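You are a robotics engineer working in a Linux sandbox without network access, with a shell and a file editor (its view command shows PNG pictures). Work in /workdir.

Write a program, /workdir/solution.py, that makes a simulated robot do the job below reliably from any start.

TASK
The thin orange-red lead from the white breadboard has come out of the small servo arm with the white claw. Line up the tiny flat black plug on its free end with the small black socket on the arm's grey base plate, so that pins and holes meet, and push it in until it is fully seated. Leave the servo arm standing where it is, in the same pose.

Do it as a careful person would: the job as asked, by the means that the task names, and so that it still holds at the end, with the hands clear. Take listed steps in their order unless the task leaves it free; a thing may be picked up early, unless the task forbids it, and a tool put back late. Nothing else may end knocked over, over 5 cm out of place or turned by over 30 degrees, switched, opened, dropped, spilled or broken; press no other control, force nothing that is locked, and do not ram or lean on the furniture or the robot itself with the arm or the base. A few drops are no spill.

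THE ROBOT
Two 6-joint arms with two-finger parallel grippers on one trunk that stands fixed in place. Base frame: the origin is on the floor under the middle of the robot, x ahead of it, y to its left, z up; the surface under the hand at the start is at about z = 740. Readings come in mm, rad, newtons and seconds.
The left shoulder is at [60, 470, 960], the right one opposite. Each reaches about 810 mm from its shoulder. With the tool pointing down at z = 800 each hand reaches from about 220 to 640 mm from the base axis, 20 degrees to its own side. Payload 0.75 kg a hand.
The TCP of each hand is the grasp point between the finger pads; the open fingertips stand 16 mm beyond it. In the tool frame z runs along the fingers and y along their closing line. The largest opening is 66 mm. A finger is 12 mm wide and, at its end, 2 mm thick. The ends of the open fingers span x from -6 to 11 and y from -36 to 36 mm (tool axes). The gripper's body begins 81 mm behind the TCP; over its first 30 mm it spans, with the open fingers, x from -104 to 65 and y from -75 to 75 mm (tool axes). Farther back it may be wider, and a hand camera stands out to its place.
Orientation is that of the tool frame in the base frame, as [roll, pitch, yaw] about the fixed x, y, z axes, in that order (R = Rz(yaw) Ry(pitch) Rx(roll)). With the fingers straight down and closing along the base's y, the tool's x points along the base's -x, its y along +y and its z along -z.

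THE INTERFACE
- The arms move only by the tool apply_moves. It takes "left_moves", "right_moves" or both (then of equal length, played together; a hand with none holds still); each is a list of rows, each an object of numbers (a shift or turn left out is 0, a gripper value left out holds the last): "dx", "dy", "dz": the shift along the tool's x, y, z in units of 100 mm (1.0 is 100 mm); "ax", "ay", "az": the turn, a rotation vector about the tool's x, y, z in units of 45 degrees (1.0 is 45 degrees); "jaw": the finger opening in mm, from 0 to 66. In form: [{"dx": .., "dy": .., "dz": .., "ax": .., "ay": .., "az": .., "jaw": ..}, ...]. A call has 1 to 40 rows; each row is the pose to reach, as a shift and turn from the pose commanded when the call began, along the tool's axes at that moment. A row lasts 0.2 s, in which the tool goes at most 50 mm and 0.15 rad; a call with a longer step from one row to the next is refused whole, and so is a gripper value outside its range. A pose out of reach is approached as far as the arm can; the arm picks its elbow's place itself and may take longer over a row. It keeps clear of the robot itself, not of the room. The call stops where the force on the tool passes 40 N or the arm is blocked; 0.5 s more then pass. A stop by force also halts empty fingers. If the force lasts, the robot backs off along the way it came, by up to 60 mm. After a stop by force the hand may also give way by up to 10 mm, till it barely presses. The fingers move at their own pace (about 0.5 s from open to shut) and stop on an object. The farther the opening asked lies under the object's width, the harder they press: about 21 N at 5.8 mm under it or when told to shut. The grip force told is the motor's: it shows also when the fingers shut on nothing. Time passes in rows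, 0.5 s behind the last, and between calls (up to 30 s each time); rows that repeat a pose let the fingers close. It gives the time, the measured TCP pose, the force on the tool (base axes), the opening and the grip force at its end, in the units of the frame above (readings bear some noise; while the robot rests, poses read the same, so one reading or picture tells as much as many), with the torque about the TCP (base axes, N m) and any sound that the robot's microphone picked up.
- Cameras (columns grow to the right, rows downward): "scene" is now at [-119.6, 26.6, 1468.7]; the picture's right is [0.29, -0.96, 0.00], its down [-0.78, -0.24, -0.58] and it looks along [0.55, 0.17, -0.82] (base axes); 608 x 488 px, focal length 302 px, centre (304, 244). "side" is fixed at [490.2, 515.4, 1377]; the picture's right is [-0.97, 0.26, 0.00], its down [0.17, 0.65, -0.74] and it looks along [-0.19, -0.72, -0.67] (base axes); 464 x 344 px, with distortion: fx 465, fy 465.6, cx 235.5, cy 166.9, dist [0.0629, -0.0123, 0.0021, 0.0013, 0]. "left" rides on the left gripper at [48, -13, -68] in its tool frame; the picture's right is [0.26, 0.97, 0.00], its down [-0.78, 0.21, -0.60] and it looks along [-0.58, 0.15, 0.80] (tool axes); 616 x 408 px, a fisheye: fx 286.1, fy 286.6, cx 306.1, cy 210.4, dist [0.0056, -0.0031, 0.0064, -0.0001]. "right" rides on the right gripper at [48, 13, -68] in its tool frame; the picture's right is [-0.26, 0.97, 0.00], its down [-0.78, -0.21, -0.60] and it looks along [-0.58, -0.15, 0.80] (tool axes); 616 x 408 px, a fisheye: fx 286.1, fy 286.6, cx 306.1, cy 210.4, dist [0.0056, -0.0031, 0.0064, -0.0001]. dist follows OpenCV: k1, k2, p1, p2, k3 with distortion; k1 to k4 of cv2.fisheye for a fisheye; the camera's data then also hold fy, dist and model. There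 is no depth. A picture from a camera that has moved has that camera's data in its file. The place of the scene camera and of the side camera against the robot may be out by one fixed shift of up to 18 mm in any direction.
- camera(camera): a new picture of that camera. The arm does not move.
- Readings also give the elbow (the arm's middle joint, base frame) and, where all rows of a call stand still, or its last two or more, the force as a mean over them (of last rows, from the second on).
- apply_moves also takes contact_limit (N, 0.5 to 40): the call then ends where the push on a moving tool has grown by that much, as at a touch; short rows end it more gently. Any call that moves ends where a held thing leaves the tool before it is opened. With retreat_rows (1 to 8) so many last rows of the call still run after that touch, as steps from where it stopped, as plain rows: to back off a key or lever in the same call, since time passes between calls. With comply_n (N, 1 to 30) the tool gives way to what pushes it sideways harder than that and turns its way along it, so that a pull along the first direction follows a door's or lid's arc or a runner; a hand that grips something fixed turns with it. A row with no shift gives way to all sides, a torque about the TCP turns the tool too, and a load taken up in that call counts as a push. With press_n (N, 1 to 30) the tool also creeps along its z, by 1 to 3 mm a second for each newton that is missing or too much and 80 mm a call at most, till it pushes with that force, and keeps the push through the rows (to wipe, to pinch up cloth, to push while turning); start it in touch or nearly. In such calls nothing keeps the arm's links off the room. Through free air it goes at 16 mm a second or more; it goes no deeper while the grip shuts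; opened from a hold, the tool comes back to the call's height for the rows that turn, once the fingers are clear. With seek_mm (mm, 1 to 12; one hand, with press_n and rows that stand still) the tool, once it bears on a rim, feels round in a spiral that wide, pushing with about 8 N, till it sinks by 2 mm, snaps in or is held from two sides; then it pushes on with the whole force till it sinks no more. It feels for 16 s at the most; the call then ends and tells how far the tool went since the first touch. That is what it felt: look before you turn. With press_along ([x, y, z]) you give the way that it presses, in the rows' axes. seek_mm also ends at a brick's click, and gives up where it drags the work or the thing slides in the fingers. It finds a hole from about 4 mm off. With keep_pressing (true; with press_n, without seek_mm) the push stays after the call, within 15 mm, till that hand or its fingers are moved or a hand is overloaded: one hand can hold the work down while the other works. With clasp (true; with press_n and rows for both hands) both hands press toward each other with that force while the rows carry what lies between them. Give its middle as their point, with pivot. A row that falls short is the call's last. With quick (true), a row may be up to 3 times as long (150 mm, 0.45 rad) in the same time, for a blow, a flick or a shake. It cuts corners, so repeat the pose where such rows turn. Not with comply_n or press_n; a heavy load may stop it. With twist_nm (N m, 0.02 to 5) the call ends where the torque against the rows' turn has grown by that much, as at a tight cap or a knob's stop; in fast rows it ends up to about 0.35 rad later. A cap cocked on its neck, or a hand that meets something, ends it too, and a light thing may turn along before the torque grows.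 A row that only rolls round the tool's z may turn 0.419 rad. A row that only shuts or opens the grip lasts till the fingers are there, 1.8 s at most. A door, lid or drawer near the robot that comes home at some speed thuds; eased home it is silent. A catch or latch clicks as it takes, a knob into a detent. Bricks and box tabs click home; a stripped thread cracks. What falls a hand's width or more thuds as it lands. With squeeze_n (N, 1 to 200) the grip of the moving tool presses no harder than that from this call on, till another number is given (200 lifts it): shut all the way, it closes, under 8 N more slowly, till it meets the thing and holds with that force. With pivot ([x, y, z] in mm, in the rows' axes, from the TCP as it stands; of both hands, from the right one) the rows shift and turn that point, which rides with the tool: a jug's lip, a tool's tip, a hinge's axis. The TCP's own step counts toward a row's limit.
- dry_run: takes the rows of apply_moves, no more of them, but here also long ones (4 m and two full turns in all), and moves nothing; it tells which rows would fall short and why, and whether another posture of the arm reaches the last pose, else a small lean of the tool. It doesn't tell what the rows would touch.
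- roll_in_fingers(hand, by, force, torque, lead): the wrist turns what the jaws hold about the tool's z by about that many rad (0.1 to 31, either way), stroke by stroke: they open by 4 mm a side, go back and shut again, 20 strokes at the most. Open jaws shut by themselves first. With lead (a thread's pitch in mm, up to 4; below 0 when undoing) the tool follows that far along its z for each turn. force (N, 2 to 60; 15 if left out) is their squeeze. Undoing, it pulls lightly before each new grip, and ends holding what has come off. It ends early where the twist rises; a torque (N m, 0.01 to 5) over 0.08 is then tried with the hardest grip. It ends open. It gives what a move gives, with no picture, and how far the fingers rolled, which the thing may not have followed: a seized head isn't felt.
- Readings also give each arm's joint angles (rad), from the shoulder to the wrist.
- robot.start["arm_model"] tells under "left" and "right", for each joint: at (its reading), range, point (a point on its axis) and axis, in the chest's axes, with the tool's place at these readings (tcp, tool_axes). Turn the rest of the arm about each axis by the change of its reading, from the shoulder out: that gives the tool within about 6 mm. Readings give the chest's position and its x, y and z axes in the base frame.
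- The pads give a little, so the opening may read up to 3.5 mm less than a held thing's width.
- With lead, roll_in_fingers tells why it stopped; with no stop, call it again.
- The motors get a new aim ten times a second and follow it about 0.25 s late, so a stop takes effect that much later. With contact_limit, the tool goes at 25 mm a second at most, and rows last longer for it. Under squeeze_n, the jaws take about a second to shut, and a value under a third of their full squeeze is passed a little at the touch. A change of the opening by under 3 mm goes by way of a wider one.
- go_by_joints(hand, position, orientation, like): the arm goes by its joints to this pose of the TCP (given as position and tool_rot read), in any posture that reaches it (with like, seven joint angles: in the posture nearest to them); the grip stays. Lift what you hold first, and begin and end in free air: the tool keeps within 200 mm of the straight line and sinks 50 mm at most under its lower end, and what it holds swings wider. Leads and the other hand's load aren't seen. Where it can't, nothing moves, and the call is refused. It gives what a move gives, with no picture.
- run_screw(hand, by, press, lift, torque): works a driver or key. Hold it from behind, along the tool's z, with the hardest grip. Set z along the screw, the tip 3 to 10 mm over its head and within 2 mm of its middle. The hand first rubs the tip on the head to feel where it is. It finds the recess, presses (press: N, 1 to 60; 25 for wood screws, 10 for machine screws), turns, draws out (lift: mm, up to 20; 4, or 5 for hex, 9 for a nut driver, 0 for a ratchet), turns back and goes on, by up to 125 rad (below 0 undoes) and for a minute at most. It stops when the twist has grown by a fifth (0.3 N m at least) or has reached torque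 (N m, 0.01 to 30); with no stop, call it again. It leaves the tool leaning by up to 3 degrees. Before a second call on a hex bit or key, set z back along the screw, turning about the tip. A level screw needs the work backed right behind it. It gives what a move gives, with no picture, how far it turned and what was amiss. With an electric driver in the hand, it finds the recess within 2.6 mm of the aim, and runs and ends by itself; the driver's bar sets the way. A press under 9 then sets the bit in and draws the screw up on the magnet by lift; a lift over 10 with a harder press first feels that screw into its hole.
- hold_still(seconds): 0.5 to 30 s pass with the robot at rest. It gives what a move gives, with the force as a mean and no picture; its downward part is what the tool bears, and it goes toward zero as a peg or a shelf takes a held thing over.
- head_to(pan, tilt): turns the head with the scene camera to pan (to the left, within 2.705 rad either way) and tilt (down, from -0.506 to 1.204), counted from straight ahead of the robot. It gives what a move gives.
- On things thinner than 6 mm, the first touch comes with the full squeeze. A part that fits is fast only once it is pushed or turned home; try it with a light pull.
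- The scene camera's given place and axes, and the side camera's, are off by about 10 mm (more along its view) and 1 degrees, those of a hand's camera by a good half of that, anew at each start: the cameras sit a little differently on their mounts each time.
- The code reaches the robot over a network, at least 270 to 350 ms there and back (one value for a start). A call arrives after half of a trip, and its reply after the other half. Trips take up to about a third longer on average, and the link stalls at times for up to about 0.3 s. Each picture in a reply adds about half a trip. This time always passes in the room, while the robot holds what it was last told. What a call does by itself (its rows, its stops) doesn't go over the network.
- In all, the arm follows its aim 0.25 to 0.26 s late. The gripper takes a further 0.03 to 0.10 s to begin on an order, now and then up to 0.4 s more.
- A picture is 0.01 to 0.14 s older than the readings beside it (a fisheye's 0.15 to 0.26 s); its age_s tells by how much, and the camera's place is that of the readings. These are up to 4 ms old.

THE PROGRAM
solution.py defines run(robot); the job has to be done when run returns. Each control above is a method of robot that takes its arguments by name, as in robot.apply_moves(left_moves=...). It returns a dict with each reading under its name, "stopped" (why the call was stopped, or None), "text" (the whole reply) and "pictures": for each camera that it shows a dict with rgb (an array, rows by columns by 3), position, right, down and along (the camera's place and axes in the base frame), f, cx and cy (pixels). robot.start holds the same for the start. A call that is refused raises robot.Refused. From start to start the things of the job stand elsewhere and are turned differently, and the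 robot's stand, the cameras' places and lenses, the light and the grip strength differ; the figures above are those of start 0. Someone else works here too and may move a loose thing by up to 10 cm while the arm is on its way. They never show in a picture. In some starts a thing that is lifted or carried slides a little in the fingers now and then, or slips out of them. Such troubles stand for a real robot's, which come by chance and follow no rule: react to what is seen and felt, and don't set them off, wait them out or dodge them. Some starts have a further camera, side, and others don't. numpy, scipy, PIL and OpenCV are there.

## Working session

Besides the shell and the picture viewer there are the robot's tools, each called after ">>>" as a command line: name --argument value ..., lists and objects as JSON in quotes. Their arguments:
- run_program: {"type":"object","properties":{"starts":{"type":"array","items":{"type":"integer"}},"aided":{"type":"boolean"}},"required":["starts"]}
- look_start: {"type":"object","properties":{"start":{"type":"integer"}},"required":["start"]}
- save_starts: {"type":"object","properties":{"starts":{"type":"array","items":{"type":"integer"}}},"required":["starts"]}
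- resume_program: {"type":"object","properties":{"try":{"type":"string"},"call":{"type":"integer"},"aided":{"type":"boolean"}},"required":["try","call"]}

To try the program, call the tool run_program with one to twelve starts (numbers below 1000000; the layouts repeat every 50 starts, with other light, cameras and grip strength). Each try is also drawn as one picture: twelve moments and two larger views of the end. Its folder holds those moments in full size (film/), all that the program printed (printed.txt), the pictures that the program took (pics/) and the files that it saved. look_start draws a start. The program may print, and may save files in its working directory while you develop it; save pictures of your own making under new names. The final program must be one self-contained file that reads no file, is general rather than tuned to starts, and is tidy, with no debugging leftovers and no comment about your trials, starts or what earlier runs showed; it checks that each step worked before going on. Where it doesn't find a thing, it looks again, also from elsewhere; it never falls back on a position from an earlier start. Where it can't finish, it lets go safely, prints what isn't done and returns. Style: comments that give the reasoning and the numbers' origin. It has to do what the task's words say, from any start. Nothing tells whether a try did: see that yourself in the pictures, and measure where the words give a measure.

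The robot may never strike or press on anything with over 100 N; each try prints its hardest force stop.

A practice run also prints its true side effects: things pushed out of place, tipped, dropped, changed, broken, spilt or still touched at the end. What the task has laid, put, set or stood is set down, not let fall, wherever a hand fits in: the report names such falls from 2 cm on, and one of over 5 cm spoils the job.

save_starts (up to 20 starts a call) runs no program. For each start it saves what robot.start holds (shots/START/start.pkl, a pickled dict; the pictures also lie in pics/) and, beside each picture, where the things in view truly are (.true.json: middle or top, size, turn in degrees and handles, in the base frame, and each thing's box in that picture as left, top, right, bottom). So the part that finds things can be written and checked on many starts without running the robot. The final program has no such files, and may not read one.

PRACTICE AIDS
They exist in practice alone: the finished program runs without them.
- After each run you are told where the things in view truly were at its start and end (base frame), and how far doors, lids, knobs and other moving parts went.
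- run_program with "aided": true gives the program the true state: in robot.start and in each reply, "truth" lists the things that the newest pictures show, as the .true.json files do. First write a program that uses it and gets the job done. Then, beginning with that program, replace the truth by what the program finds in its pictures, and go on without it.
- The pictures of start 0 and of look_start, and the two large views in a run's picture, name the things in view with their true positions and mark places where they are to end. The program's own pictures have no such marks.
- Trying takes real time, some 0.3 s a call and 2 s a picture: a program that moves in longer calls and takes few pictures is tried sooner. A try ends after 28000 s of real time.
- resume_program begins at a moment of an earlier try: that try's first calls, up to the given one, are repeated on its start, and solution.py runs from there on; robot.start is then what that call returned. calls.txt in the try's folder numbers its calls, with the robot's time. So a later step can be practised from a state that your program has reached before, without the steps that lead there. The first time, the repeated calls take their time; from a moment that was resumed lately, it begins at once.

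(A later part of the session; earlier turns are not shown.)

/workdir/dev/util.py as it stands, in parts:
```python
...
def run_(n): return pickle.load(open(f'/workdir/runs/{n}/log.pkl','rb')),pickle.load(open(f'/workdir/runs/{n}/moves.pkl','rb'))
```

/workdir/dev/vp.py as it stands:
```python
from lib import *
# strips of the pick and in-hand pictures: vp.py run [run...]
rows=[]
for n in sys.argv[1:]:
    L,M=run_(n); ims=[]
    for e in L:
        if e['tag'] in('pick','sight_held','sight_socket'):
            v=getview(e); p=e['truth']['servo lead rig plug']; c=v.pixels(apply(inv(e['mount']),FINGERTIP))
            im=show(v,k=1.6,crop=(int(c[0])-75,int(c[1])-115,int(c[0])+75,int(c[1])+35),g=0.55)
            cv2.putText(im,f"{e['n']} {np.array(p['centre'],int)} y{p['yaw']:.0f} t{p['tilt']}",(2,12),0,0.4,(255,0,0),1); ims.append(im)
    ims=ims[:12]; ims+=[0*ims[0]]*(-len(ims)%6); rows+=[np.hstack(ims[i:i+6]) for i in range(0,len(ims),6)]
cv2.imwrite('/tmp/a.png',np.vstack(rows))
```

>>> run_program --starts '[51,53,54,56,58,59]' --aided true

```text
start 51: the program ran to its end; ended at 251 s after 115 calls; force stops 0; side effects: none; picture: runs/030_start51/film.png
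truly, at the start (base frame, mm): servo lead rig plug middle [390.0, 66.0, 746.0], turned -50.0 degrees; servo claw rig middle [406.0, -114.0, 765.0], turned -22.0 degrees; claw turntable middle [405.0, -117.0, 815.0], turned to -0.0 degrees (shut -75.0, open 75.0); claw boom middle [446.0, -140.0, 826.0], turned to -0.0 degrees (shut -25.0, open 50.0); pan knob middle [524.0, 269.0, 769.0], turned to 0.0 degrees (shut -150.0, open 150.0); roll knob middle [544.0, 244.0, 769.0], turned to -0.0 degrees (shut -150.0, open 150.0); servo lead middle [572.0, 186.0, 763.0]; claw knob middle [583.0, 194.0, 769.0], turned to 0.0 degrees (shut -150.0, open 150.0); claw wrist middle [497.0, -157.0, 815.0], turned to 0.0 degrees (shut -75.0, open 75.0); knob board middle [572.0, 237.0, 760.0], turned -52.0 degrees; claw finger middle [528.0, -183.0, 828.0], turned to 17.5 degrees (shut 0.0, open 35.0); claw thumb middle [542.0, -147.0, 828.0], turned to 17.5 degrees (shut 0.0, open 35.0); crocodile clip middle [600.0, 312.0, 800.0], turned -142.0 degrees; claw wire middle [616.0, 294.0, 798.0]; roll wire middle [603.0, 316.0, 793.0]; pan wire middle [605.0, 315.0, 794.0]
truly, at the end (base frame, mm): servo lead rig plug middle [365.0, -75.0, 762.0], turned -23.0 degrees; servo claw rig middle [406.0, -114.0, 765.0], turned -22.0 degrees; crocodile clip middle [590.0, 296.0, 800.0], turned -152.0 degrees; stripboard middle [525.0, -645.0, 748.0], turned -84.0 degrees; pan wire middle [595.0, 298.0, 794.0]; claw wire middle [603.0, 276.0, 798.0]; claw finger middle [528.0, -183.0, 828.0], turned to 17.5 degrees (shut 0.0, open 35.0); claw boom middle [446.0, -140.0, 826.0], turned to -0.1 degrees (shut -25.0, open 50.0); knob board middle [551.0, 226.0, 760.0], turned -61.0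 degrees; pliers middle [607.0, -666.0, 748.0], turned -94.0 degrees; tilt wire middle [633.0, 256.0, 802.0]; claw wrist middle [497.0, -157.0, 815.0], turned to 0.0 degrees (shut -75.0, open 75.0); weight disc middle [649.0, 313.0, 768.0], turned -102.0 degrees; breadboard middle [675.0, 290.0, 806.0], turned -152.0 degrees; claw turntable middle [405.0, -117.0, 815.0], turned to -0.0 degrees (shut -75.0, open 75.0); fibreboard base plate middle [682.0, 400.0, 742.0], turned -113.0 degrees
truly, parts that move: claw turntable turns from -75 (shut) to 75 (open) degrees: -0 at the start, -0 to -0 on the way, -0 at the end; claw boom turns from -25 (shut) to 50 (open) degrees: -0 at the start, -0.1 to -0 on the way, -0.1 at the end; pan knob turns from -150 (shut) to 150 (open) degrees: 0 at the start, 0 to 0 on the way, 0 at the end; roll knob turns from -150 (shut) to 150 (open) degrees: -0 at the start, -0 to -0 on the way, -0 at the end; claw knob turns from -150 (shut) to 150 (open) degrees: 0 at the start, 0 to 0 on the way, 0 at the end; claw wrist turns from -75 (shut) to 75 (open) degrees: 0 at the start, 0 to 0 on the way, 0 at the end; claw finger turns from 0 (shut) to 35 (open) degrees: 17.5 at the start, 17.5 to 17.5 on the way, 17.5 at the end; claw thumb turns from 0 (shut) to 35 (open) degrees: 17.5 at the start, 17.5 to 17.5 on the way, 17.5 at the end
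stored s.pkl 28
[38] [392.   66.  745.5] yaw -50 tilt 1 46 grip 3.3 left w12 lean 41 open 20
dragged 1.04 left [104.6 -86.3] -0.0
[62] [507.5 -12.3 745.9] yaw -9 tilt 2 24 grip 0.4 left w12 lean 41 open 20
approach [ 1.9  4.7 -2.2] [-0.9  1.5  1. ] 0.25
[71] the plug is not where it was seen @pick<attempt<run<run
[80] [528.7  -4.8 745.2] yaw 10 tilt 5 46 grip 2.3 left w12 lean -40 open 20
approach [-0.6  0.2  2.1] [ 0.5  0.9 -0.4] 0.89
held 11.3 [-0.2  0.  -0.1] [-0.7 -1.3  1.1] 0.95
held 11.3 [ 0. -0.  0.] [ 0.1 -0.1 -0.4] 0.95
socket [ 0.2 -0.6 -0.2] [-0.2 -0.2 -0.2] 0.78
  [108] ['heard: snap']
snapped at step 3
cyan 153.15
END 115 251.0 TRUE [365.0, -75.0, 762.0] inrig [-52.6  20.8  22. ] yaw -23.0 tilt 0

start 53: the program ran to its end; ended at 3035 s after 1308 calls; force stops 1, the hardest at 40 N; side effects: claw pan was changed; picture: runs/030_start53/film.png
truly, at the start (base frame, mm): servo lead rig plug middle [422.0, -70.0, 746.0], turned 41.0 degrees; servo claw rig middle [468.0, -194.0, 765.0], turned 42.0 degrees; servo lead middle [543.0, 103.0, 766.0]; claw thumb middle [559.0, -87.0, 828.0], turned to 17.5 degrees (shut 0.0, open 35.0); claw boom middle [509.0, -170.0, 826.0], turned to -0.0 degrees (shut -25.0, open 50.0); claw turntable middle [470.0, -197.0, 815.0], turned to -0.0 degrees (shut -75.0, open 75.0); claw wrist middle [547.0, -132.0, 815.0], turned to 0.0 degrees (shut -75.0, open 75.0); roll knob middle [544.0, 194.0, 769.0], turned to -0.0 degrees (shut -150.0, open 150.0); pan knob middle [524.0, 219.0, 769.0], turned to 0.0 degrees (shut -150.0, open 150.0); tilt knob middle [563.0, 169.0, 769.0], turned to -50.0 degrees (shut -150.0, open 150.0); claw finger middle [585.0, -117.0, 828.0], turned to 17.5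 degrees (shut 0.0, open 35.0); claw knob middle [583.0, 144.0, 769.0], turned to 0.0 degrees (shut -150.0, open 150.0); knob board middle [572.0, 187.0, 760.0], turned -52.0 degrees; crocodile clip middle [600.0, 262.0, 800.0], turned -142.0 degrees; claw wire middle [616.0, 244.0, 798.0]; roll wire middle [603.0, 266.0, 793.0]
truly, at the end (base frame, mm): servo lead rig plug middle [424.0, -128.0, 748.0], turned 125.0 degrees; servo claw rig middle [469.0, -192.0, 765.0], turned 42.0 degrees; claw turntable middle [472.0, -195.0, 815.0], turned to 11.4 degrees (shut -75.0, open 75.0); stripboard middle [525.0, -695.0, 748.0], turned -84.0 degrees; claw boom middle [504.0, -161.0, 823.0], turned to -3.8 degrees (shut -25.0, open 50.0); roll knob middle [483.0, 175.0, 774.0], turned to 0.0 degrees (shut -150.0, open 150.0); crocodile clip middle [573.0, 192.0, 777.0], turned -179.0 degrees; roll wire middle [577.0, 195.0, 773.0]; pan wire middle [579.0, 192.0, 774.0]; weight disc middle [648.0, 263.0, 768.0], turned -102.0 degrees; test cube middle [700.0, -435.0, 748.0], turned -78.0 degrees; tilt knob middle [483.0, 143.0, 774.0], turned to -50.0 degrees (shut -150.0, open 150.0); knob board middle [499.0, 152.0, 762.0], turned -90.0 degrees; pliers middle [607.0, -715.0, 748.0], turned -94.0 degrees; fibreboard base plate middle [682.0, 351.0, 742.0], turned -113.0 degrees; claw wire middle [575.0, 170.0, 779.0]
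truly, parts that move: claw thumb turns from 0 (shut) to 35 (open) degrees: 17.5 at the start, 17.5 to 17.5 on the way, 17.5 at the end; claw boom turns from -25 (shut) to 50 (open) degrees: -0 at the start, -3.8 to -0 on the way, -3.8 at the end; claw turntable turns from -75 (shut) to 75 (open) degrees: -0 at the start, -0 to 12.2 on the way, 11.4 at the end; claw wrist turns from -75 (shut) to 75 (open) degrees: 0 at the start, 0 to 0.1 on the way, 0.1 at the end; roll knob turns from -150 (shut) to 150 (open) degrees: -0 at the start, -0 to -0 on the way, 0 at the end; pan knob turns from -150 (shut) to 150 (open) degrees: 0 at the start, 0 to 0 on the way, 0 at the end; tilt knob turns from -150 (shut) to 150 (open) degrees: -50 at the start, -50 to -50 on the way, -50 at the end; claw finger turns from 0 (shut) to 35 (open) degrees: 17.5 at the start, 17.5 to 17.5 on the way, 17.5 at the end
1240] close views show no plug near [596.  92. 746.] @inspect<new<find_plug<attempt
  [1241] ['stops so far: 1, the hardest at 40 N']
  [1242] ['stops so far: 1, the hardest at 40 N']
  [1244] ['stops so far: 1, the hardest at 40 N']
  [1246] ['stops so far: 1, the hardest at 40 N']
  [1247] ['stops so far: 1, the hardest at 40 N']
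  [1249] ['stops so far: 1, the hardest at 40 N']
  [1251] ['stops so far: 1, the hardest at 40 N']
  [1253] ['stops so far: 1, the hardest at 40 N']
  [1255] ['stops so far: 1, the hardest at 40 N']
  [1257] ['stops so far: 1, the hardest at 40 N']
[1258] close views show no plug near [592.  99. 768.] @inspect<new<find_plug<attempt
  [1259] ['stops so far: 1, the hardest at 40 N']
  [1261] ['stops so far: 1, the hardest at 40 N']
  [1263] ['stops so far: 1, the hardest at 40 N']
  [1265] ['stops so far: 1, the hardest at 40 N']
  [1267] ['stops so far: 1, the hardest at 40 N']
  [1269] ['stops so far: 1, the hardest at 40 N']
[1270] close views show no plug near [583.  82. 746.] @inspect<new<find_plug<attempt
  [1271] ['stops so far: 1, the hardest at 40 N']
  [1273] ['stops so far: 1, the hardest at 40 N']
  [1275] ['stops so far: 1, the hardest at 40 N']
  [1277] ['stops so far: 1, the hardest at 40 N']
  [1279] ['stops so far: 1, the hardest at 40 N']
  [1281] ['stops so far: 1, the hardest at 40 N']
  [1283] ['stops so far: 1, the hardest at 40 N']
  [1285] ['stops so far: 1, the hardest at 40 N']
[1286] close views show no plug near [540. 101. 746.] @inspect<new<find_plug<attempt
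  [1287] ['stops so far: 1, the hardest at 40 N']
  [1289] ['stops so far: 1, the hardest at 40 N']
  [1291] ['stops so far: 1, the hardest at 40 N']
  [1293] ['stops so far: 1, the hardest at 40 N']
  [1295] ['stops so far: 1, the hardest at 40 N']
  [1297] ['stops so far: 1, the hardest at 40 N']
[1298] close views show no plug near [488.  92. 746.] @inspect<new<find_plug<attempt
[1298] the plug is nowhere to be seen @find_plug<attempt<run<run
  [1300] ['stops so far: 1, the hardest at 40 N']
  [1302] ['stops so far: 1, the hardest at 40 N']
  [1304] ['stops so far: 1, the hardest at 40 N']
  [1306] ['stops so far: 1, the hardest at 40 N']
[1307] [586.9 103.2 772.4] yaw -124 tilt 62 37 grip none
[1307] neither hand can get at the plug or its lead @attempt<run<run<<module>
  [1308] ['stops so far: 1, the hardest at 40 N']
Not done: the plug is not in its socket.
END 1308 3035.1 TRUE [424.0, -128.0, 748.0] inrig [ 9.4 77.7  8. ] yaw 125.0 tilt 23

start 54: the program ran to its end; ended at 205 s after 97 calls; force stops 0; side effects: none; picture: runs/030_start54/film.png
truly, at the start (base frame, mm): servo lead rig plug middle [376.0, 93.0, 746.0], turned 7.0 degrees; servo claw rig middle [445.0, -194.0, 765.0], turned -107.0 degrees; claw boom middle [423.0, -236.0, 826.0], turned to -0.0 degrees (shut -25.0, open 50.0); claw finger middle [386.0, -321.0, 828.0], turned to 17.5 degrees (shut 0.0, open 35.0); claw turntable middle [442.0, -193.0, 815.0], turned to -0.0 degrees (shut -75.0, open 75.0); claw wrist middle [410.0, -288.0, 815.0], turned to 0.0 degrees (shut -75.0, open 75.0); claw thumb middle [424.0, -333.0, 828.0], turned to 17.5 degrees (shut 0.0, open 35.0); pan knob middle [524.0, 219.0, 769.0], turned to 0.0 degrees (shut -150.0,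 open 150.0); roll knob middle [544.0, 194.0, 769.0], turned to -0.0 degrees (shut -150.0, open 150.0); servo lead middle [557.0, 159.0, 758.0]; knob board middle [572.0, 187.0, 760.0], turned -52.0 degrees
truly, at the end (base frame, mm): servo lead rig plug middle [480.0, -150.0, 762.0], turned -104.0 degrees; servo claw rig middle [445.0, -194.0, 765.0], turned -107.0 degrees; claw thumb middle [424.0, -333.0, 828.0], turned to 17.5 degrees (shut 0.0, open 35.0); claw finger middle [386.0, -321.0, 828.0], turned to 17.5 degrees (shut 0.0, open 35.0); claw wrist middle [410.0, -288.0, 815.0], turned to 0.0 degrees (shut -75.0, open 75.0); claw boom middle [423.0, -236.0, 826.0], turned to -0.1 degrees (shut -25.0, open 50.0); claw turntable middle [441.0, -193.0, 815.0], turned to 0.0 degrees (shut -75.0, open 75.0); stripboard middle [525.0, -695.0, 748.0], turned -84.0 degrees; pliers middle [607.0, -716.0, 748.0], turned -94.0 degrees; test cube middle [700.0, -435.0, 748.0], turned -78.0 degrees; weight disc middle [649.0, 263.0, 768.0], turned -102.0 degrees; breadboard middle [684.0, 271.0, 806.0], turned -142.0 degrees; fibreboard base plate middle [682.0, 351.0, 742.0], turned -113.0 degrees; knob board middle [572.0, 187.0, 760.0], turned -52.0 degrees; screw dish middle [730.0, -510.0, 753.0], turned -90.0 degrees
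truly, parts that move: claw boom turns from -25 (shut) to 50 (open) degrees: -0 at the start, -0.1 to -0 on the way, -0.1 at the end; claw finger turns from 0 (shut) to 35 (open) degrees: 17.5 at the start, 17.5 to 17.5 on the way, 17.5 at the end; claw turntable turns from -75 (shut) to 75 (open) degrees: -0 at the start, -0 to -0 on the way, 0 at the end; claw wrist turns from -75 (shut) to 75 (open) degrees: 0 at the start, 0 to 0 on the way, 0 at the end; claw thumb turns from 0 (shut) to 35 (open) degrees: 17.5 at the start, 17.5 to 17.5 on the way, 17.5 at the end; pan knob turns from -150 (shut) to 150 (open) degrees: 0 at the start, 0 to 0 on the way, -0 at the end; roll knob turns from -150 (shut) to 150 (open) degrees: -0 at the start, -0 to -0 on the way, -0 at the end; claw knob turns from -150 (shut) to 150 (open) degrees: 0 at the start, 0 to 0 on the way, -0 at the end
stored s.pkl 28
[39] [375.4  94.5 747.3] yaw 7 tilt 3 36 grip 3.4 right w3 lean -24 open 19
dragged 1.74 left [  24.5 -116.5] 0.0
[64] [402.7 -20.3 747.2] yaw 6 tilt 8 9 grip 1.4 right w12 lean 13 open 20
approach [-1.   0.3  1.5] [ 0.2 -0.5  0.2] 0.98
held 11.3 [-0.9  0.  -0.4] [ 0.8 -3.6 -1.8] 0.93
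held 11.4 [-0.1  0.  -0. ] [ 0.3 -1.2 -0.8] 0.86
socket [ 0.6 -0.5 -0.4] [ 0.  -0.  -0.1] 0.54
  [90] ['heard: snap']
snapped at step 2
cyan 146.48
END 97 204.6 TRUE [480.0, -150.0, 762.0] inrig [-52.3  20.6  22. ] yaw -104.0 tilt 0

start 56: the program ran to its end; ended at 301 s after 175 calls; force stops 0; side effects: none; picture: runs/030_start56/film.png
truly, at the start (base frame, mm): servo lead rig plug middle [341.0, 33.0, 746.0], turned 133.0 degrees; servo claw rig middle [475.0, -115.0, 765.0], turned -103.0 degrees; claw finger middle [424.0, -245.0, 828.0], turned to 17.5 degrees (shut 0.0, open 35.0); claw boom middle [455.0, -158.0, 826.0], turned to -0.0 degrees (shut -25.0, open 50.0); claw wrist middle [446.0, -211.0, 815.0], turned to 0.0 degrees (shut -75.0, open 75.0); claw thumb middle [463.0, -255.0, 828.0], turned to 17.5 degrees (shut 0.0, open 35.0); claw turntable middle [472.0, -114.0, 815.0], turned to -0.0 degrees (shut -75.0, open 75.0); servo lead middle [554.0, 120.0, 766.0]; knob board middle [572.0, 187.0, 760.0], turned -52.0 degrees; crocodile clip middle [600.0, 262.0, 800.0], turned -142.0 degrees; claw wire middle [616.0, 244.0, 798.0]; roll wire middle [603.0, 266.0, 793.0]; pan wire middle [605.0, 265.0, 794.0]; tilt wire middle [649.0, 230.0, 801.0]; crocodile clip middle [658.0, 188.0, 793.0], turned -142.0 degrees; weight disc middle [648.0, 263.0, 768.0], turned -102.0 degrees
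truly, at the end (base frame, mm): servo lead rig plug middle [503.0, -69.0, 762.0], turned -103.0 degrees; servo claw rig middle [475.0, -118.0, 765.0], turned -98.0 degrees; claw finger middle [437.0, -252.0, 829.0], turned to 17.5 degrees (shut 0.0, open 35.0); claw thumb middle [476.0, -258.0, 830.0], turned to 17.5 degrees (shut 0.0, open 35.0); claw wrist middle [456.0, -216.0, 816.0], turned to 0.1 degrees (shut -75.0, open 75.0); claw boom middle [460.0, -163.0, 826.0], turned to 0.5 degrees (shut -25.0, open 50.0); crocodile clip middle [600.0, 262.0, 800.0], turned -142.0 degrees; stripboard middle [525.0, -695.0, 748.0], turned -84.0 degrees; roll wire middle [603.0, 266.0, 793.0]; pan wire middle [605.0, 265.0, 794.0]; claw wire middle [616.0, 244.0, 798.0]; test cube middle [700.0, -435.0, 748.0], turned -78.0 degrees; claw turntable middle [472.0, -117.0, 815.0], turned to 0.5 degrees (shut -75.0, open 75.0); pliers middle [607.0, -715.0, 748.0], turned -94.0 degrees; weight disc middle [648.0, 263.0, 768.0], turned -102.0 degrees; tilt wire middle [649.0, 230.0, 801.0]
truly, parts that move: claw finger turns from 0 (shut) to 35 (open) degrees: 17.5 at the start, 17.5 to 17.5 on the way, 17.5 at the end; claw boom turns from -25 (shut) to 50 (open) degrees: -0 at the start, -15.2 to 0.5 on the way, 0.5 at the end; claw wrist turns from -75 (shut) to 75 (open) degrees: 0 at the start, 0 to 0.1 on the way, 0.1 at the end; claw thumb turns from 0 (shut) to 35 (open) degrees: 17.5 at the start, 17.5 to 17.5 on the way, 17.5 at the end; claw turntable turns from -75 (shut) to 75 (open) degrees: -0 at the start, -4.9 to 1.2 on the way, 0.5 at the end; claw knob turns from -150 (shut) to 150 (open) degrees: 0 at the start, 0 to 0 on the way, 0 at the end; tilt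 knob turns from -150 (shut) to 150 (open) degrees: -50 at the start, -50 to -50 on the way, -50 at the end; roll knob turns from -150 (shut) to 150 (open) degrees: -0 at the start, -0 to -0 on the way, 0 at the end
stored s.pkl 27
[37] [335.1  32.9 746.6] yaw 133 tilt 1 46 grip 5.9 right w3 lean -8 open 19
dragged 3.81 left [-59.   98.1] -0.0
[60] [289.4 101.1 745.9] yaw 140 tilt 1 46 grip 4.5 left w12 lean 41 open 20
approach [-0.9 -1.4  0.8] [ 1.6 -3.5  2.5] 0.98
held 11.0 [-1.9  0.4  0.5] [ 1.5 -8.3 -2.2] 0.97
[79] the fingers are 2.2 mm apart, not on the plug as planned @sight_held<new<plug_in<attempt
[92] [300.8  98.2 746.5] yaw 96 tilt 47 33 grip 3.4 right w3 lean -6 open 14
approach [ 1.1  0.7 -0.5] [-2.3 -3.9 -1.3] 0.94
held 2.2 [ 1.4 -0.   0.1] [-0.3  1.6 -0.4] 0.96
held 2.2 [-0.1  0.   0.1] [-0.  -1.5 -0.4] 0.96
socket [0.4 0.1 0.5] [ 0.2 -0.2 -0.1] 0.67
  [126] ['heard: snap']
snapped at step 8
  [127] ['heard: pop']
held 2.2 [ 0.  -0.   0.2] [ 0.2 -0.2 -0.2] 0.96
socket [ 0.2 -0.2  0.2] [ 0.2 -0.  -0.2] 0.65
  [144] ['heard: snap']
snapped at step 9
  [146] ['heard: pop']
held 2.2 [0.  0.  0.1] [ 0.1 -0.1 -0.2] 0.96
socket [ 0.  -0.1  0.6] [0.3 0.  0.1] 0.71
  [168] ['heard: snap']
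snapped at step 15
cyan 159.95
END 175 300.9 TRUE [503.0, -69.0, 762.0] inrig [-52.4  20.9  22. ] yaw -103.0 tilt 0

start 58: the program ran to its end; ended at 160 s after 82 calls; force stops 0; side effects: none; picture: runs/030_start58/film.png
truly, at the start (base frame, mm): servo lead rig plug middle [435.0, 144.0, 746.0], turned 71.0 degrees; servo claw rig middle [448.0, -88.0, 765.0], turned -63.0 degrees; claw boom middle [461.0, -134.0, 826.0], turned to -0.0 degrees (shut -25.0, open 50.0); claw turntable middle [445.0, -90.0, 815.0], turned to -0.0 degrees (shut -75.0, open 75.0); claw wrist middle [488.0, -180.0, 815.0], turned to 0.0 degrees (shut -75.0, open 75.0); claw finger middle [493.0, -221.0, 828.0], turned to 17.5 degrees (shut 0.0, open 35.0); claw thumb middle [528.0, -203.0, 828.0], turned to 17.5 degrees (shut 0.0, open 35.0); pan knob middle [524.0, 269.0, 769.0], turned to 0.0 degrees (shut -150.0, open 150.0); roll knob middle [544.0, 244.0, 769.0], turned to -0.0 degrees (shut -150.0, open 150.0); knob board middle [572.0, 237.0, 760.0], turned -52.0 degrees; crocodile clip middle [600.0, 312.0, 800.0], turned -142.0 degrees; claw wire middle [616.0, 294.0, 798.0]; roll wire middle [603.0, 316.0, 793.0]; pan wire middle [605.0, 315.0, 794.0]
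truly, at the end (base frame, mm): servo lead rig plug middle [443.0, -32.0, 762.0], turned -64.0 degrees; servo claw rig middle [448.0, -88.0, 765.0], turned -63.0 degrees; crocodile clip middle [600.0, 312.0, 800.0], turned -142.0 degrees; claw finger middle [493.0, -221.0, 828.0], turned to 17.5 degrees (shut 0.0, open 35.0); pan knob middle [524.0, 269.0, 769.0], turned to 0.0 degrees (shut -150.0, open 150.0); roll wire middle [603.0, 316.0, 793.0]; pan wire middle [605.0, 315.0, 794.0]; stripboard middle [525.0, -645.0, 748.0], turned -84.0 degrees; claw wire middle [616.0, 294.0, 798.0]; roll knob middle [544.0, 244.0, 769.0], turned to -0.0 degrees (shut -150.0, open 150.0); claw thumb middle [528.0, -203.0, 828.0], turned to 17.5 degrees (shut 0.0, open 35.0); claw wrist middle [488.0, -180.0, 815.0], turned to 0.0 degrees (shut -75.0, open 75.0); tilt wire middle [649.0, 280.0, 801.0]; tilt knob middle [563.0, 219.0, 769.0], turned to -50.0 degrees (shut -150.0, open 150.0); weight disc middle [648.0, 313.0, 768.0], turned -102.0 degrees; knob board middle [572.0, 237.0, 760.0], turned -52.0 degrees
truly, parts that move: claw boom turns from -25 (shut) to 50 (open) degrees: -0 at the start, -0.1 to -0 on the way, -0.1 at the end; claw turntable turns from -75 (shut) to 75 (open) degrees: -0 at the start, -0 to -0 on the way, 0 at the end; claw wrist turns from -75 (shut) to 75 (open) degrees: 0 at the start, 0 to 0 on the way, 0 at the end; claw finger turns from 0 (shut) to 35 (open) degrees: 17.5 at the start, 17.5 to 17.5 on the way, 17.5 at the end; claw thumb turns from 0 (shut) to 35 (open) degrees: 17.5 at the start, 17.5 to 17.5 on the way, 17.5 at the end; pan knob turns from -150 (shut) to 150 (open) degrees: 0 at the start, 0 to 0 on the way, 0 at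 the end; roll knob turns from -150 (shut) to 150 (open) degrees: -0 at the start, -0 to -0 on the way, -0 at the end; claw knob turns from -150 (shut) to 150 (open) degrees: 0 at the start, 0 to 0 on the way, 0 at the end
stored s.pkl 27
[37] [437.  146.9 746.3] yaw 72 tilt 1 41 grip 0.5 left w12 lean -25 open 20
approach [ 0.   0.6 -1.9] [ 1.9 -0.9 -0.1] 0.98
held 11.5 [0.5 0.  0.3] [-1.5 -0.7  2.8] 0.95
held 11.5 [-0.2 -0.  -0.1] [-0.   2.5  0. ] 0.95
socket [ 0.5 -0.5  0.6] [-0.3 -0.4 -0. ] 0.79
  [75] ['heard: snap']
snapped at step 19
cyan 200.5
END 82 160.0 TRUE [443.0, -32.0, 762.0] inrig [-52.2  21.   22. ] yaw -64.0 tilt 0

start 59: the program ran to its end; ended at 156 s after 75 calls; force stops 0; side effects: none; picture: runs/030_start59/film.png
truly, at the start (base frame, mm): servo lead rig plug middle [397.0, -14.0, 746.0], turned -20.0 degrees; servo claw rig middle [523.0, -168.0, 765.0], turned -73.0 degrees; claw boom middle [528.0, -215.0, 826.0], turned to -0.0 degrees (shut -25.0, open 50.0); claw turntable middle [520.0, -169.0, 815.0], turned to -0.0 degrees (shut -75.0, open 75.0); claw finger middle [545.0, -306.0, 828.0], turned to 17.5 degrees (shut 0.0, open 35.0); claw wrist middle [547.0, -265.0, 815.0], turned to 0.0 degrees (shut -75.0, open 75.0); claw thumb middle [583.0, -295.0, 828.0], turned to 17.5 degrees (shut 0.0, open 35.0); servo lead middle [584.0, 120.0, 766.0]; pan knob middle [574.0, 219.0, 769.0], turned to 0.0 degrees (shut -150.0, open 150.0); roll knob middle [594.0, 194.0, 769.0], turned to -0.0 degrees (shut -150.0, open 150.0); tilt knob middle [613.0, 169.0, 769.0], turned to -50.0 degrees (shut -150.0, open 150.0); claw knob middle [633.0, 144.0, 769.0], turned to 0.0 degrees (shut -150.0, open 150.0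); knob board middle [622.0, 187.0, 760.0], turned -52.0 degrees; crocodile clip middle [650.0, 262.0, 800.0], turned -142.0 degrees; claw wire middle [666.0, 244.0, 798.0]; roll wire middle [653.0, 266.0, 793.0]
truly, at the end (base frame, mm): servo lead rig plug middle [526.0, -112.0, 762.0], turned -72.0 degrees; servo claw rig middle [522.0, -168.0, 765.0], turned -72.0 degrees; claw finger middle [544.0, -306.0, 828.0], turned to 17.5 degrees (shut 0.0, open 35.0); claw thumb middle [582.0, -295.0, 828.0], turned to 17.5 degrees (shut 0.0, open 35.0); claw wrist middle [546.0, -265.0, 815.0], turned to 0.0 degrees (shut -75.0, open 75.0); claw boom middle [527.0, -215.0, 826.0], turned to -0.1 degrees (shut -25.0, open 50.0); claw turntable middle [519.0, -169.0, 815.0], turned to -0.8 degrees (shut -75.0, open 75.0); stripboard middle [575.0, -695.0, 748.0], turned -84.0 degrees; pan knob middle [574.0, 219.0, 769.0], turned to 0.0 degrees (shut -150.0, open 150.0); crocodile clip middle [650.0, 262.0, 800.0], turned -142.0 degrees; pan wire middle [655.0, 265.0, 794.0]; claw wire middle [666.0, 244.0, 798.0]; roll knob middle [594.0, 194.0, 769.0], turned to 0.0 degrees (shut -150.0, open 150.0); pliers middle [657.0, -716.0, 748.0], turned -94.0 degrees; weight disc middle [699.0, 263.0, 768.0], turned -102.0 degrees; tilt wire middle [699.0, 230.0, 801.0]
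truly, parts that move: claw boom turns from -25 (shut) to 50 (open) degrees: -0 at the start, -0.1 to -0 on the way, -0.1 at the end; claw turntable turns from -75 (shut) to 75 (open) degrees: -0 at the start, -0.8 to -0 on the way, -0.8 at the end; claw finger turns from 0 (shut) to 35 (open) degrees: 17.5 at the start, 17.5 to 17.5 on the way, 17.5 at the end; claw wrist turns from -75 (shut) to 75 (open) degrees: 0 at the start, 0 to 0 on the way, 0 at the end; claw thumb turns from 0 (shut) to 35 (open) degrees: 17.5 at the start, 17.5 to 17.5 on the way, 17.5 at the end; pan knob turns from -150 (shut) to 150 (open) degrees: 0 at the start, 0 to 0 on the way, 0 at the end; roll knob turns from -150 (shut) to 150 (open) degrees: -0 at the start, -0 to -0 on the way, 0 at the end; tilt knob turns from -150 (shut) to 150 (open) degrees: -50 at the start, -50 to -50 on the way, -50 at the end
stored s.pkl 27
[38] [392.9 -11.8 746.8] yaw -20 tilt 2 10 grip 2.9 right w3 lean -12 open 17
approach [0.  0.1 2.1] [-0.2  0.6  1. ] 0.97
held 2.3 [0.6 0.2 1.8] [-0.2 -0.5  0. ] 0.97
held 2.3 [0.  0.  0.1] [-0.  -0.4 -0.1] 0.97
socket [ 0.2 -0.1  0.1] [ 0.4 -0.1  0.1] 0.68
  [68] ['heard: snap']
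snapped at step 5
cyan 148.9
END 75 155.7 TRUE [526.0, -112.0, 762.0] inrig [-52.   21.1  22. ] yaw -72.0 tilt 0
```

```bash
cd /workdir/dev; grep -v 'stops so far: 1, the hardest at 40 N.\]$' ../runs/030_start53/printed.txt | head -50 | cut -c1-220; grep -n -m3 'stop' ../runs/030_start53/printed.txt | cut -c1-300; grep -h moved ../runs/030_*/detail.txt | awk '{print $3,$4}' | sort -rn | head -5; grep -h arch ../runs/030_*/detail.txt | cut -c1-170 | head -20
```

```text
stored s.pkl 28
[38] [416.6 -71.5 747.1] yaw 38 tilt 4 46 grip 6.5 right w3 lean -32 open 17
dragged 2.4 right [-45.5  71.4] -0.0
[61] [369.4  -1.8 747.1] yaw 45 tilt 12 20 grip 2.4 right w3 lean -22 open 14
approach [ 0.4 -0.7  2. ] [-2.2 -2.5 -0.4] 0.68
held 2.3 [-0.2  0.1  0.9] [0.6 1.5 0.3] 0.95
held 2.2 [ 0.3 -0.   0.1] [0.1 3.3 0. ] 0.88
socket [ 0.6 -0.1  0.3] [ 0.2 -0.1 -0.1] 0.42
  [93] ['heard: snap']
snapped at step 8
  [96] ['heard: pop']
[97] the plug came out again when it was let go @attempt<run<run<<module>
[106] close views show no plug near [ 412. -213.  750.] @inspect<new<find_plug<attempt
[121] close views show no plug near [404.  94. 800.] @inspect<new<find_plug<attempt
[135] close views show no plug near [388.  34. 798.] @inspect<new<find_plug<attempt
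[152] close views show no plug near [572.  43. 746.] @inspect<new<find_plug<attempt
[160] close views show no plug near [547. 139. 746.] @inspect<new<find_plug<attempt
[178] close views show no plug near [543. 124. 746.] @inspect<new<find_plug<attempt
[190] close views show no plug near [590. 126. 746.] @inspect<new<find_plug<attempt
[206] close views show no plug near [508. 212. 746.] @inspect<new<find_plug<attempt
[218] close views show no plug near [543. 120. 746.] @inspect<new<find_plug<attempt
[230] close views show no plug near [560.  49. 741.] @inspect<new<find_plug<attempt
[240] close views show no plug near [550. 123. 746.] @inspect<new<find_plug<attempt
[258] close views show no plug near [526. 147. 746.] @inspect<new<find_plug<attempt
[266] close views show no plug near [511. 191. 746.] @inspect<new<find_plug<attempt
[282] close views show no plug near [561.  49. 740.] @inspect<new<find_plug<attempt
[290] [561.   44.3 738.4] yaw -96 tilt 77 37 grip none
[301] the fingers have missed the lead @drag<new<attempt<run
[313] close views show no plug near [561.  44. 738.] @inspect<new<find_plug<attempt
[331] close views show no plug near [548. 118. 746.] @inspect<new<find_plug<attempt
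[342] close views show no plug near [495. -51. 746.] @inspect<new<find_plug<attempt
[359] close views show no plug near [571. 144. 746.] @inspect<new<find_plug<attempt
[371] [558.9  47.2 741.8] yaw 9 tilt 62 23 grip none
dragged 2.96 left [-156.6   61.5] -29.0
[400] close views show no plug near [402. 109. 742.] @inspect<new<find_plug<attempt
[418] close views show no plug near [539. 123. 746.] @inspect<new<find_plug<attempt
[430] close views show no plug near [514. 180. 746.] @inspect<new<find_plug<attempt
[448] close views show no plug near [586. 102. 773.] @inspect<new<find_plug<attempt
[460] close views show no plug near [585. 103. 776.] @inspect<new<find_plug<attempt
[478] close views show no plug near [544.  89. 746.] @inspect<new<find_plug<attempt
[486] close views show no plug near [606.  93. 746.] @inspect<new<find_plug<attempt
[504] close views show no plug near [487.  82. 746.] @inspect<new<find_plug<attempt
[516] close views show no plug near [589.  95. 768.] @inspect<new<find_plug<attempt
  [529] ['stops so far: 1, the hardest at 40 N', 'stopped in row 17 (left hand): the force on the tool passed its limit at 40 N (the readings are from after the stop); the commanded pose is now the measured one']
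[530] the left hand did not get there: stopped in row 17 (left hand): the force on the tool passed its limit at 40 N (the readings are from after the stop); the commanded pose is now the measured one @play<_logged<follow
[542] close views show no plug near [528. 108. 746.] @inspect<new<find_plug<attempt
[560] close views show no plug near [481. 107. 746.] @inspect<new<find_plug<attempt
[569] close views show no plug near [381. -15. 746.] @inspect<new<find_plug<attempt
[585] close views show no plug near [469.  85. 746.] @inspect<new<find_plug<attempt
[597] close views show no plug near [588. 102. 773.] @inspect<new<find_plug<attempt
44:  [529] ['stops so far: 1, the hardest at 40 N', 'stopped in row 17 (left hand): the force on the tool passed its limit at 40 N (the readings are from after the stop); the commanded pose is now the measured one']
45:  [530] ['stops so far: 1, the hardest at 40 N']
46:[530] the left hand did not get there: stopped in row 17 (left hand): the force on the tool passed its limit at 40 N (the readings are from after the stop); the commanded pose is now the measured one @play<_logged<follow<travel
0.12343470483005367 559
0.12343470483005367 559
0.12343470483005367 559
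0.12343470483005367 559
0.12164579606440072 559
38 arch -6.5161366443837325 [392.   66.  745.5] yaw -50 tilt 1 TRUE [390.0, 66.0, 746.0] inrig [-82.3 160.9   6. ] yaw -50.0 tilt 0
62 arch -6.865178659719663 [507.5 -12.3 745.9] yaw -9 tilt 2 TRUE [505.0, -12.0, 746.0] inrig [ 53.6 131.7   6. ] yaw -10.0 tilt 0
80 arch -7.126576881530082 [528.7  -4.8 745.2] yaw 10 tilt 5 TRUE [526.0, -5.0, 746.0] inrig [ 70.4 146.    6. ] yaw 10.0 tilt 4
38 arch -5.745689295992179 [416.6 -71.5 747.1] yaw 38 tilt 4 TRUE [422.0, -70.0, 746.0] inrig [ 48.8 122.9   6. ] yaw 41.0 tilt 2
61 arch -5.789557011769079 [369.4  -1.8 747.1] yaw 45 tilt 12 TRUE [375.0, -1.0, 746.0] inrig [ 60.  205.7   6. ] yaw 45.0 tilt 11
290 arch -0.35704698126085077 [561.   44.3 738.4] yaw -96 tilt 77 TRUE [434.0, -183.0, 758.0] inrig [-20.   30.1  18. ] yaw 79.0 tilt 51
371 arch -0.04419673947759293 [558.9  47.2 741.8] yaw 9 tilt 62 TRUE [434.0, -183.0, 758.0] inrig [-20.   30.1  18. ] yaw 78.0 tilt 51
667 arch -0.1967500482448486 [587.4 102.2 772.3] yaw 48 tilt 68 TRUE [424.0, -128.0, 748.0] inrig [ 9.4 77.7  8. ] yaw 125.0 tilt 23
1307 arch -1.1459842199658965 [586.9 103.2 772.4] yaw -124 tilt 62 TRUE [424.0, -128.0, 748.0] inrig [ 9.4 77.7  8. ] yaw 125.0 tilt 23
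39 arch -6.1546867953501305 [375.4  94.5 747.3] yaw 7 tilt 3 TRUE [376.0, 93.0, 746.0] inrig [-254.3 -149.9    6. ] yaw 7.0 tilt 3
64 arch -6.11453170332386 [402.7 -20.3 747.2] yaw 6 tilt 8 TRUE [402.0, -23.0, 746.0] inrig [-151.   -91.1    6. ] yaw 5.0 tilt 8
37 arch -7.392610183514108 [335.1  32.9 746.6] yaw 133 tilt 1 TRUE [341.0, 33.0, 746.0] inrig [-114.1 -163.9    6. ] yaw 133.0 tilt 0
60 arch -6.842333329384542 [289.4 101.1 745.9] yaw 140 tilt 1 TRUE [295.0, 102.0, 746.0] inrig [-170.9 -224.2    6. ] yaw 140.0 tilt 1
92 arch -3.36393319732814 [300.8  98.2 746.5] yaw 96 tilt 47 TRUE [306.0, 99.0, 747.0] inrig [-170.5 -212.8    7. ] yaw 115.0 tilt 50
37 arch -6.959862810505501 [437.  146.9 746.3] yaw 72 tilt 1 TRUE [435.0, 144.0, 746.0] inrig [-212.6   93.7    6. ] yaw 71.0 tilt 0
38 arch -6.146678903809663 [392.9 -11.8 746.8] yaw -20 tilt 2 TRUE [397.0, -14.0, 746.0] inrig [-184.1  -75.5    6. ] yaw -20.0 tilt 1
```

View /workdir/runs/030_start53/film.png

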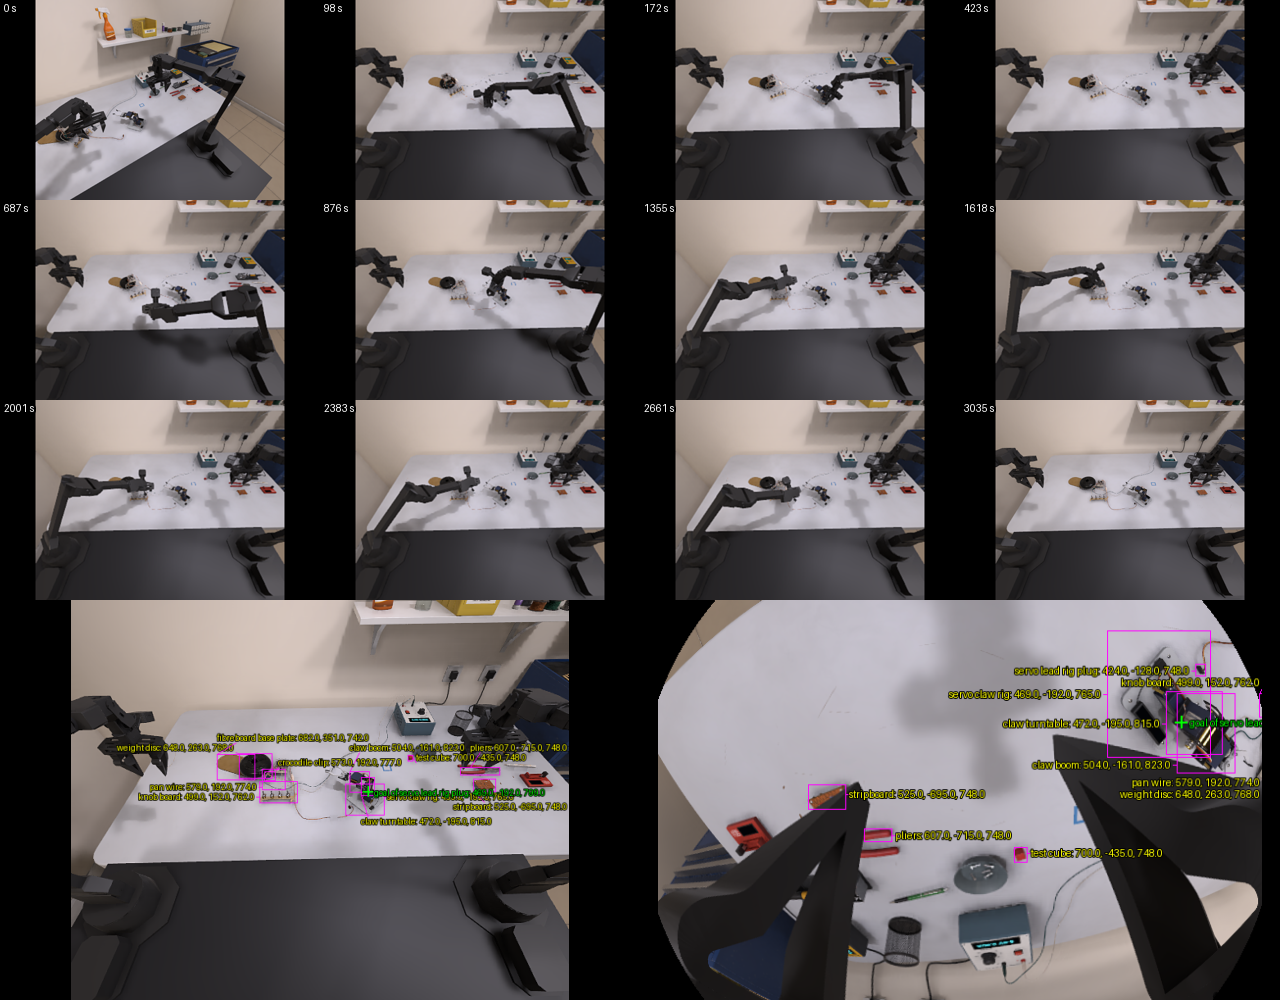

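```bash
cd /workdir/dev; cat > ev.py <<'E'
from lib import *
# ev.py run: when things moved
for n in sys.argv[1:]:
    L,M=run_(n); last={}; print(n)
    for e in sorted(L+M,key=lambda e:e['n']):
        T=e['truth']; o=[]
        for k in('servo claw rig','claw turntable','claw boom','knob board'):
            if k in T:
                t=T[k]; v=np.array([t.get('turned_to',t.get('angle',0))] if 'claw t' in k or 'boom' in k else t['centre'][:2]+[t['yaw']],float)
                if k in last and np.abs(v-last[k]).max()>(1.5 if k!='knob board' else 8): o.append(f"{k} {v}")
                if k not in last or o and o[-1].startswith(k): last[k]=v
        if o: print(' ',e['n'],e['tag'],o)
E
python - <<'E'
from lib import *
L,M=run_('030_start56'); print(L[-1]['truth']['claw turntable'])
E
python vp.py 030_start53 030_start56; grep -v moved ../runs/030_start53/detail.txt | sed -n 3,20p | cut -c1-200;  grep -v moved ../runs/030_start56/detail.txt | sed -n 9,60p | cut -c1-150
```

```text
{'name': 'claw turntable', 'centre': [472.0, -117.0, 815.0], 'moves': 'turns', 'axis': [0.0, 0.0, 1.0], 'pivot': [475.0, -118.0, 790.0], 'now': 0.5, 'shut_open': [-75.0, 75.0]}
65 approach [-0.55 -0.43 -1.01] [-1.95 -0.23  0.17] 0.8524590163934426
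67 approach [-0.03 -0.57 -0.34] [-2.53 -2.58  0.42] 0.7355371900826446
78 held [372.8  -9.  764.2] yaw 59 tilt 13 TRUE [378.0, -8.0, 762.0] inrig [ 57.6 198.4  22. ] yaw 60.0 tilt 14
81 held [ 378.3 -189.1  771.6] yaw 69 tilt 26 TRUE [384.0, -188.0, 770.0] inrig [-58.4  60.7  30. ] yaw 74.0 tilt 29
84 hover [-57.4  22.2  32. ] yaw -0 tilt 0 TRUE [410.0, -216.0, 771.0] inrig [-57.8  22.5  31. ] yaw 41.0 tilt 4
85 ins 0 [-0.08 -0.71 10.49 -0.43 -0.01 -0.22] [-14.5, -6.8, 2.8] 2.3
86 ins 1 [ 0.3   1.34  5.92  0.16  0.13 -0.01] [-14.3, -5.9, 5.2] 2.3
87 ins 2 [ 1.68  0.05  4.53 -0.09 -0.27  0.03] [0.6, 1.1, 5.1] 2.3
88 ins 3 [ 0.71  0.07  2.85 -0.09 -0.17  0.18] [5.2, 3.5, 4.5] 2.3
89 ins 4 [ 0.45  0.06  2.65 -0.09 -0.17  0.07] [-0.4, -1.0, 4.5] 2.3
90 ins 5 [ 0.23 -0.03  1.96 -0.09 -0.12  0.09] [-12.9, -5.7, 6.5] 2.3
91 ins 6 [ 1.06  0.29  1.47  0.04 -0.27 -0.08] [-2.4, -0.7, 5.4] 2.3
92 ins 7 [ 1.53  0.06  1.16  0.06 -0.44  0.03] [-1.5, -0.6, 7.4] 2.3
93 ins 8 [ 1.7  -0.24  0.83 -0.05 -0.5   0.07] [5.7, 1.8, 14.3] 2.3
290 arch -0.35704698126085077 [561.   44.3 738.4] yaw -96 tilt 77 TRUE [434.0, -183.0, 758.0] inrig [-20.   30.1  18. ] yaw 79.0 tilt 51
371 arch -0.04419673947759293 [558.9  47.2 741.8] yaw 9 tilt 62 TRUE [434.0, -183.0, 758.0] inrig [-20.   30.1  18. ] yaw 78.0 tilt 51
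667 arch -0.1967500482448486 [587.4 102.2 772.3] yaw 48 tilt 68 TRUE [424.0, -128.0, 748.0] inrig [ 9.4 77.7  8. ] yaw 125.0 tilt 23
1307 arch -1.1459842199658965 [586.9 103.2 772.4] yaw -124 tilt 62 TRUE [424.0, -128.0, 748.0] inrig [ 9.4 77.7  8. ] yaw 125.0 tilt 23
110 held [301.1  83.8 755.4] yaw 85 tilt 51 TRUE [308.0, 84.0, 755.0] inrig [-156.3 -207.5   15. ] yaw 92.0 tilt 51
114 held [493.6 -48.7 767.3] yaw -101 tilt 0 TRUE [500.0, -49.0, 767.0] inrig [-69.9   9.5  27. ] yaw -102.0 tilt 1
117 hover [-58.7  21.2  30.7] yaw -0 tilt 0 TRUE [509.0, -63.0, 771.0] inrig [-58.3  21.4  31. ] yaw -104.0 tilt 1
118 ins 0 [-0.81  0.56  8.13  0.1   0.09 -0.29] [16.9, 20.2, -7.4] 2.2
119 ins 1 [ 0.27  0.87  8.08  0.26 -0.08 -0.23] [-0.3, -1.2, -0.4] 2.2
120 ins 2 [ 0.94 -0.54  3.71 -0.16 -0.27 -0.3 ] [-8.0, -10.0, 6.0] 2.2
121 ins 3 [-0.17 -0.35  1.99 -0.03  0.04  0.  ] [-4.4, -5.9, 0.1] 2.2
122 ins 4 [-0.5  -0.22  2.1  -0.03  0.04 -0.06] [0.5, 3.0, 0.9] 2.2
123 ins 5 [-0.95  0.39  2.88  0.34  0.19 -0.23] [1.6, 2.3, 3.2] 2.2
124 ins 6 [-1.12 -0.57  1.37 -0.03  0.2   0.18] [-5.8, -3.9, 7.6] 2.2
125 ins 7 [-1.03 -0.76  0.89 -0.02  0.21 -0.05] [-15.6, -16.7, 7.4] 2.2
126 ins 8 [-0.87 -1.31 -1.05 -0.27 -0.05  0.08] [-8.8, -6.5, 11.3] 2.2
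131 held [494.  -48.9 767.9] yaw -100 tilt 0 TRUE [500.0, -49.0, 768.0] inrig [-69.9   9.5  28. ] yaw -101.0 tilt 0
134 hover [-59.3  22.4  33.9] yaw 0 tilt 0 TRUE [510.0, -63.0, 774.0] inrig [-58.5  22.4  34. ] yaw -104.0 tilt 1
135 ins 0 [ 0.17  0.59  6.32 -0.2  -0.26  0.33] [18.3, 21.2, -6.6] 2.2
136 ins 1 [ 0.19  0.83  6.81 -0.12  0.01  0.09] [14.4, 15.0, -5.0] 2.2
137 ins 2 [ 0.37  1.64  3.92  0.43  0.25 -0.08] [2.2, 2.8, 5.6] 2.2
138 ins 3 [ 0.89 -0.24  1.33 -0.1   0.02 -0.18] [-15.1, -18.0, 3.3] 2.2
139 ins 4 [-0.19  0.74  3.23 -0.06 -0.05  0.07] [-14.4, -16.1, 2.9] 2.2
140 ins 5 [ 0.53  0.14  1.05  0.39 -0.18  0.45] [5.4, 5.5, 2.8] 2.2
141 ins 6 [ 0.06 -0.99  0.02 -0.22 -0.03 -0.2 ] [-15.4, -16.8, 4.0] 2.2
142 ins 7 [-0.28 -0.97 -0.99 -0.22 -0.03 -0.09] [5.7, 9.6, 3.7] 2.2
143 ins 8 [-0.34 -0.81 -1.34  0.01 -0.05  0.09] [10.9, 14.7, 13.0] 2.2
144 ins 9 [-0.33 -0.79 -1.12  0.06 -0.16  0.16] [8.7, 12.7, 12.3] 2.2
149 held [492.4 -49.3 767.7] yaw -100 tilt 0 TRUE [498.0, -49.0, 768.0] inrig [-69.5   7.6  28. ] yaw -102.0 tilt 0
152 hover [-57.7  20.8  29.6] yaw 0 tilt 0 TRUE [508.0, -64.0, 771.0] inrig [-57.1  20.7  31. ] yaw -104.0 tilt 0
153 ins 0 [-0.06 -0.47  8.97 -0.41 -0.06  0.05] [17.5, 20.8, -7.0] 2.2
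154 ins 1 [ 0.78  1.04  6.8   0.25  0.12 -0.02] [2.8, 2.7, 4.4] 2.2
155 ins 2 [ 0.54  0.2   3.51  0.11 -0.2  -0.09] [-14.2, -18.6, 4.0] 2.2
156 ins 3 [-0.81 -0.58  2.72 -0.1   0.14 -0.02] [9.1, 11.2, -1.6] 2.2
157 ins 4 [ 0.41 -0.09  0.71  0.24  0.01  0.12] [7.5, 8.1, 0.4] 2.2
158 ins 5 [-0.23  0.32  2.01  0.11 -0.2   0.03] [-14.6, -17.3, 3.0] 2.2
159 ins 6 [-0.66 -0.25  0.73 -0.11  0.03 -0.  ] [8.6, 9.5, 0.0] 2.2
160 ins 7 [-1.17 -0.15  0.12 -0.04  0.25  0.08] [6.5, 9.9, 1.3] 2.2
161 ins 8 [ 0.69 -0.65 -1.64 -0.06 -0.13  0.  ] [-11.1, -14.0, 9.2] 2.2
162 ins 9 [ 0.85 -0.52 -1.61 -0.07 -0.34 -0.14] [-10.3, -12.1, 9.9] 2.2
163 ins 10 [-0.35 -1.87 -0.34 -4.77  0.13 -0.74] [-16.7, -16.2, 9.0] 2.2
164 ins 11 [-1.79 -2.42  1.28 -9.95  0.61 -0.94] [-20.8, -17.5, 9.1] 2.2
165 ins 12 [ -2.37  -1.5    3.35 -14.33   0.61  -0.97] [-21.7, -16.3, 10.5] 2.2
166 ins 13 [-1.84 -2.71 -0.77 -7.33 -0.04  0.03] [18.3, 19.9, -3.9] 2.2
167 ins 14 [ 0.9   0.64 -1.07 -0.31 -0.44 -0.13] [16.4, 19.1, -4.2] 2.2
168 ins 15 [ 0.71 -0.34 -0.93  4.65 -0.4  -0.03] [16.0, 18.0, -4.4] 2.2
```

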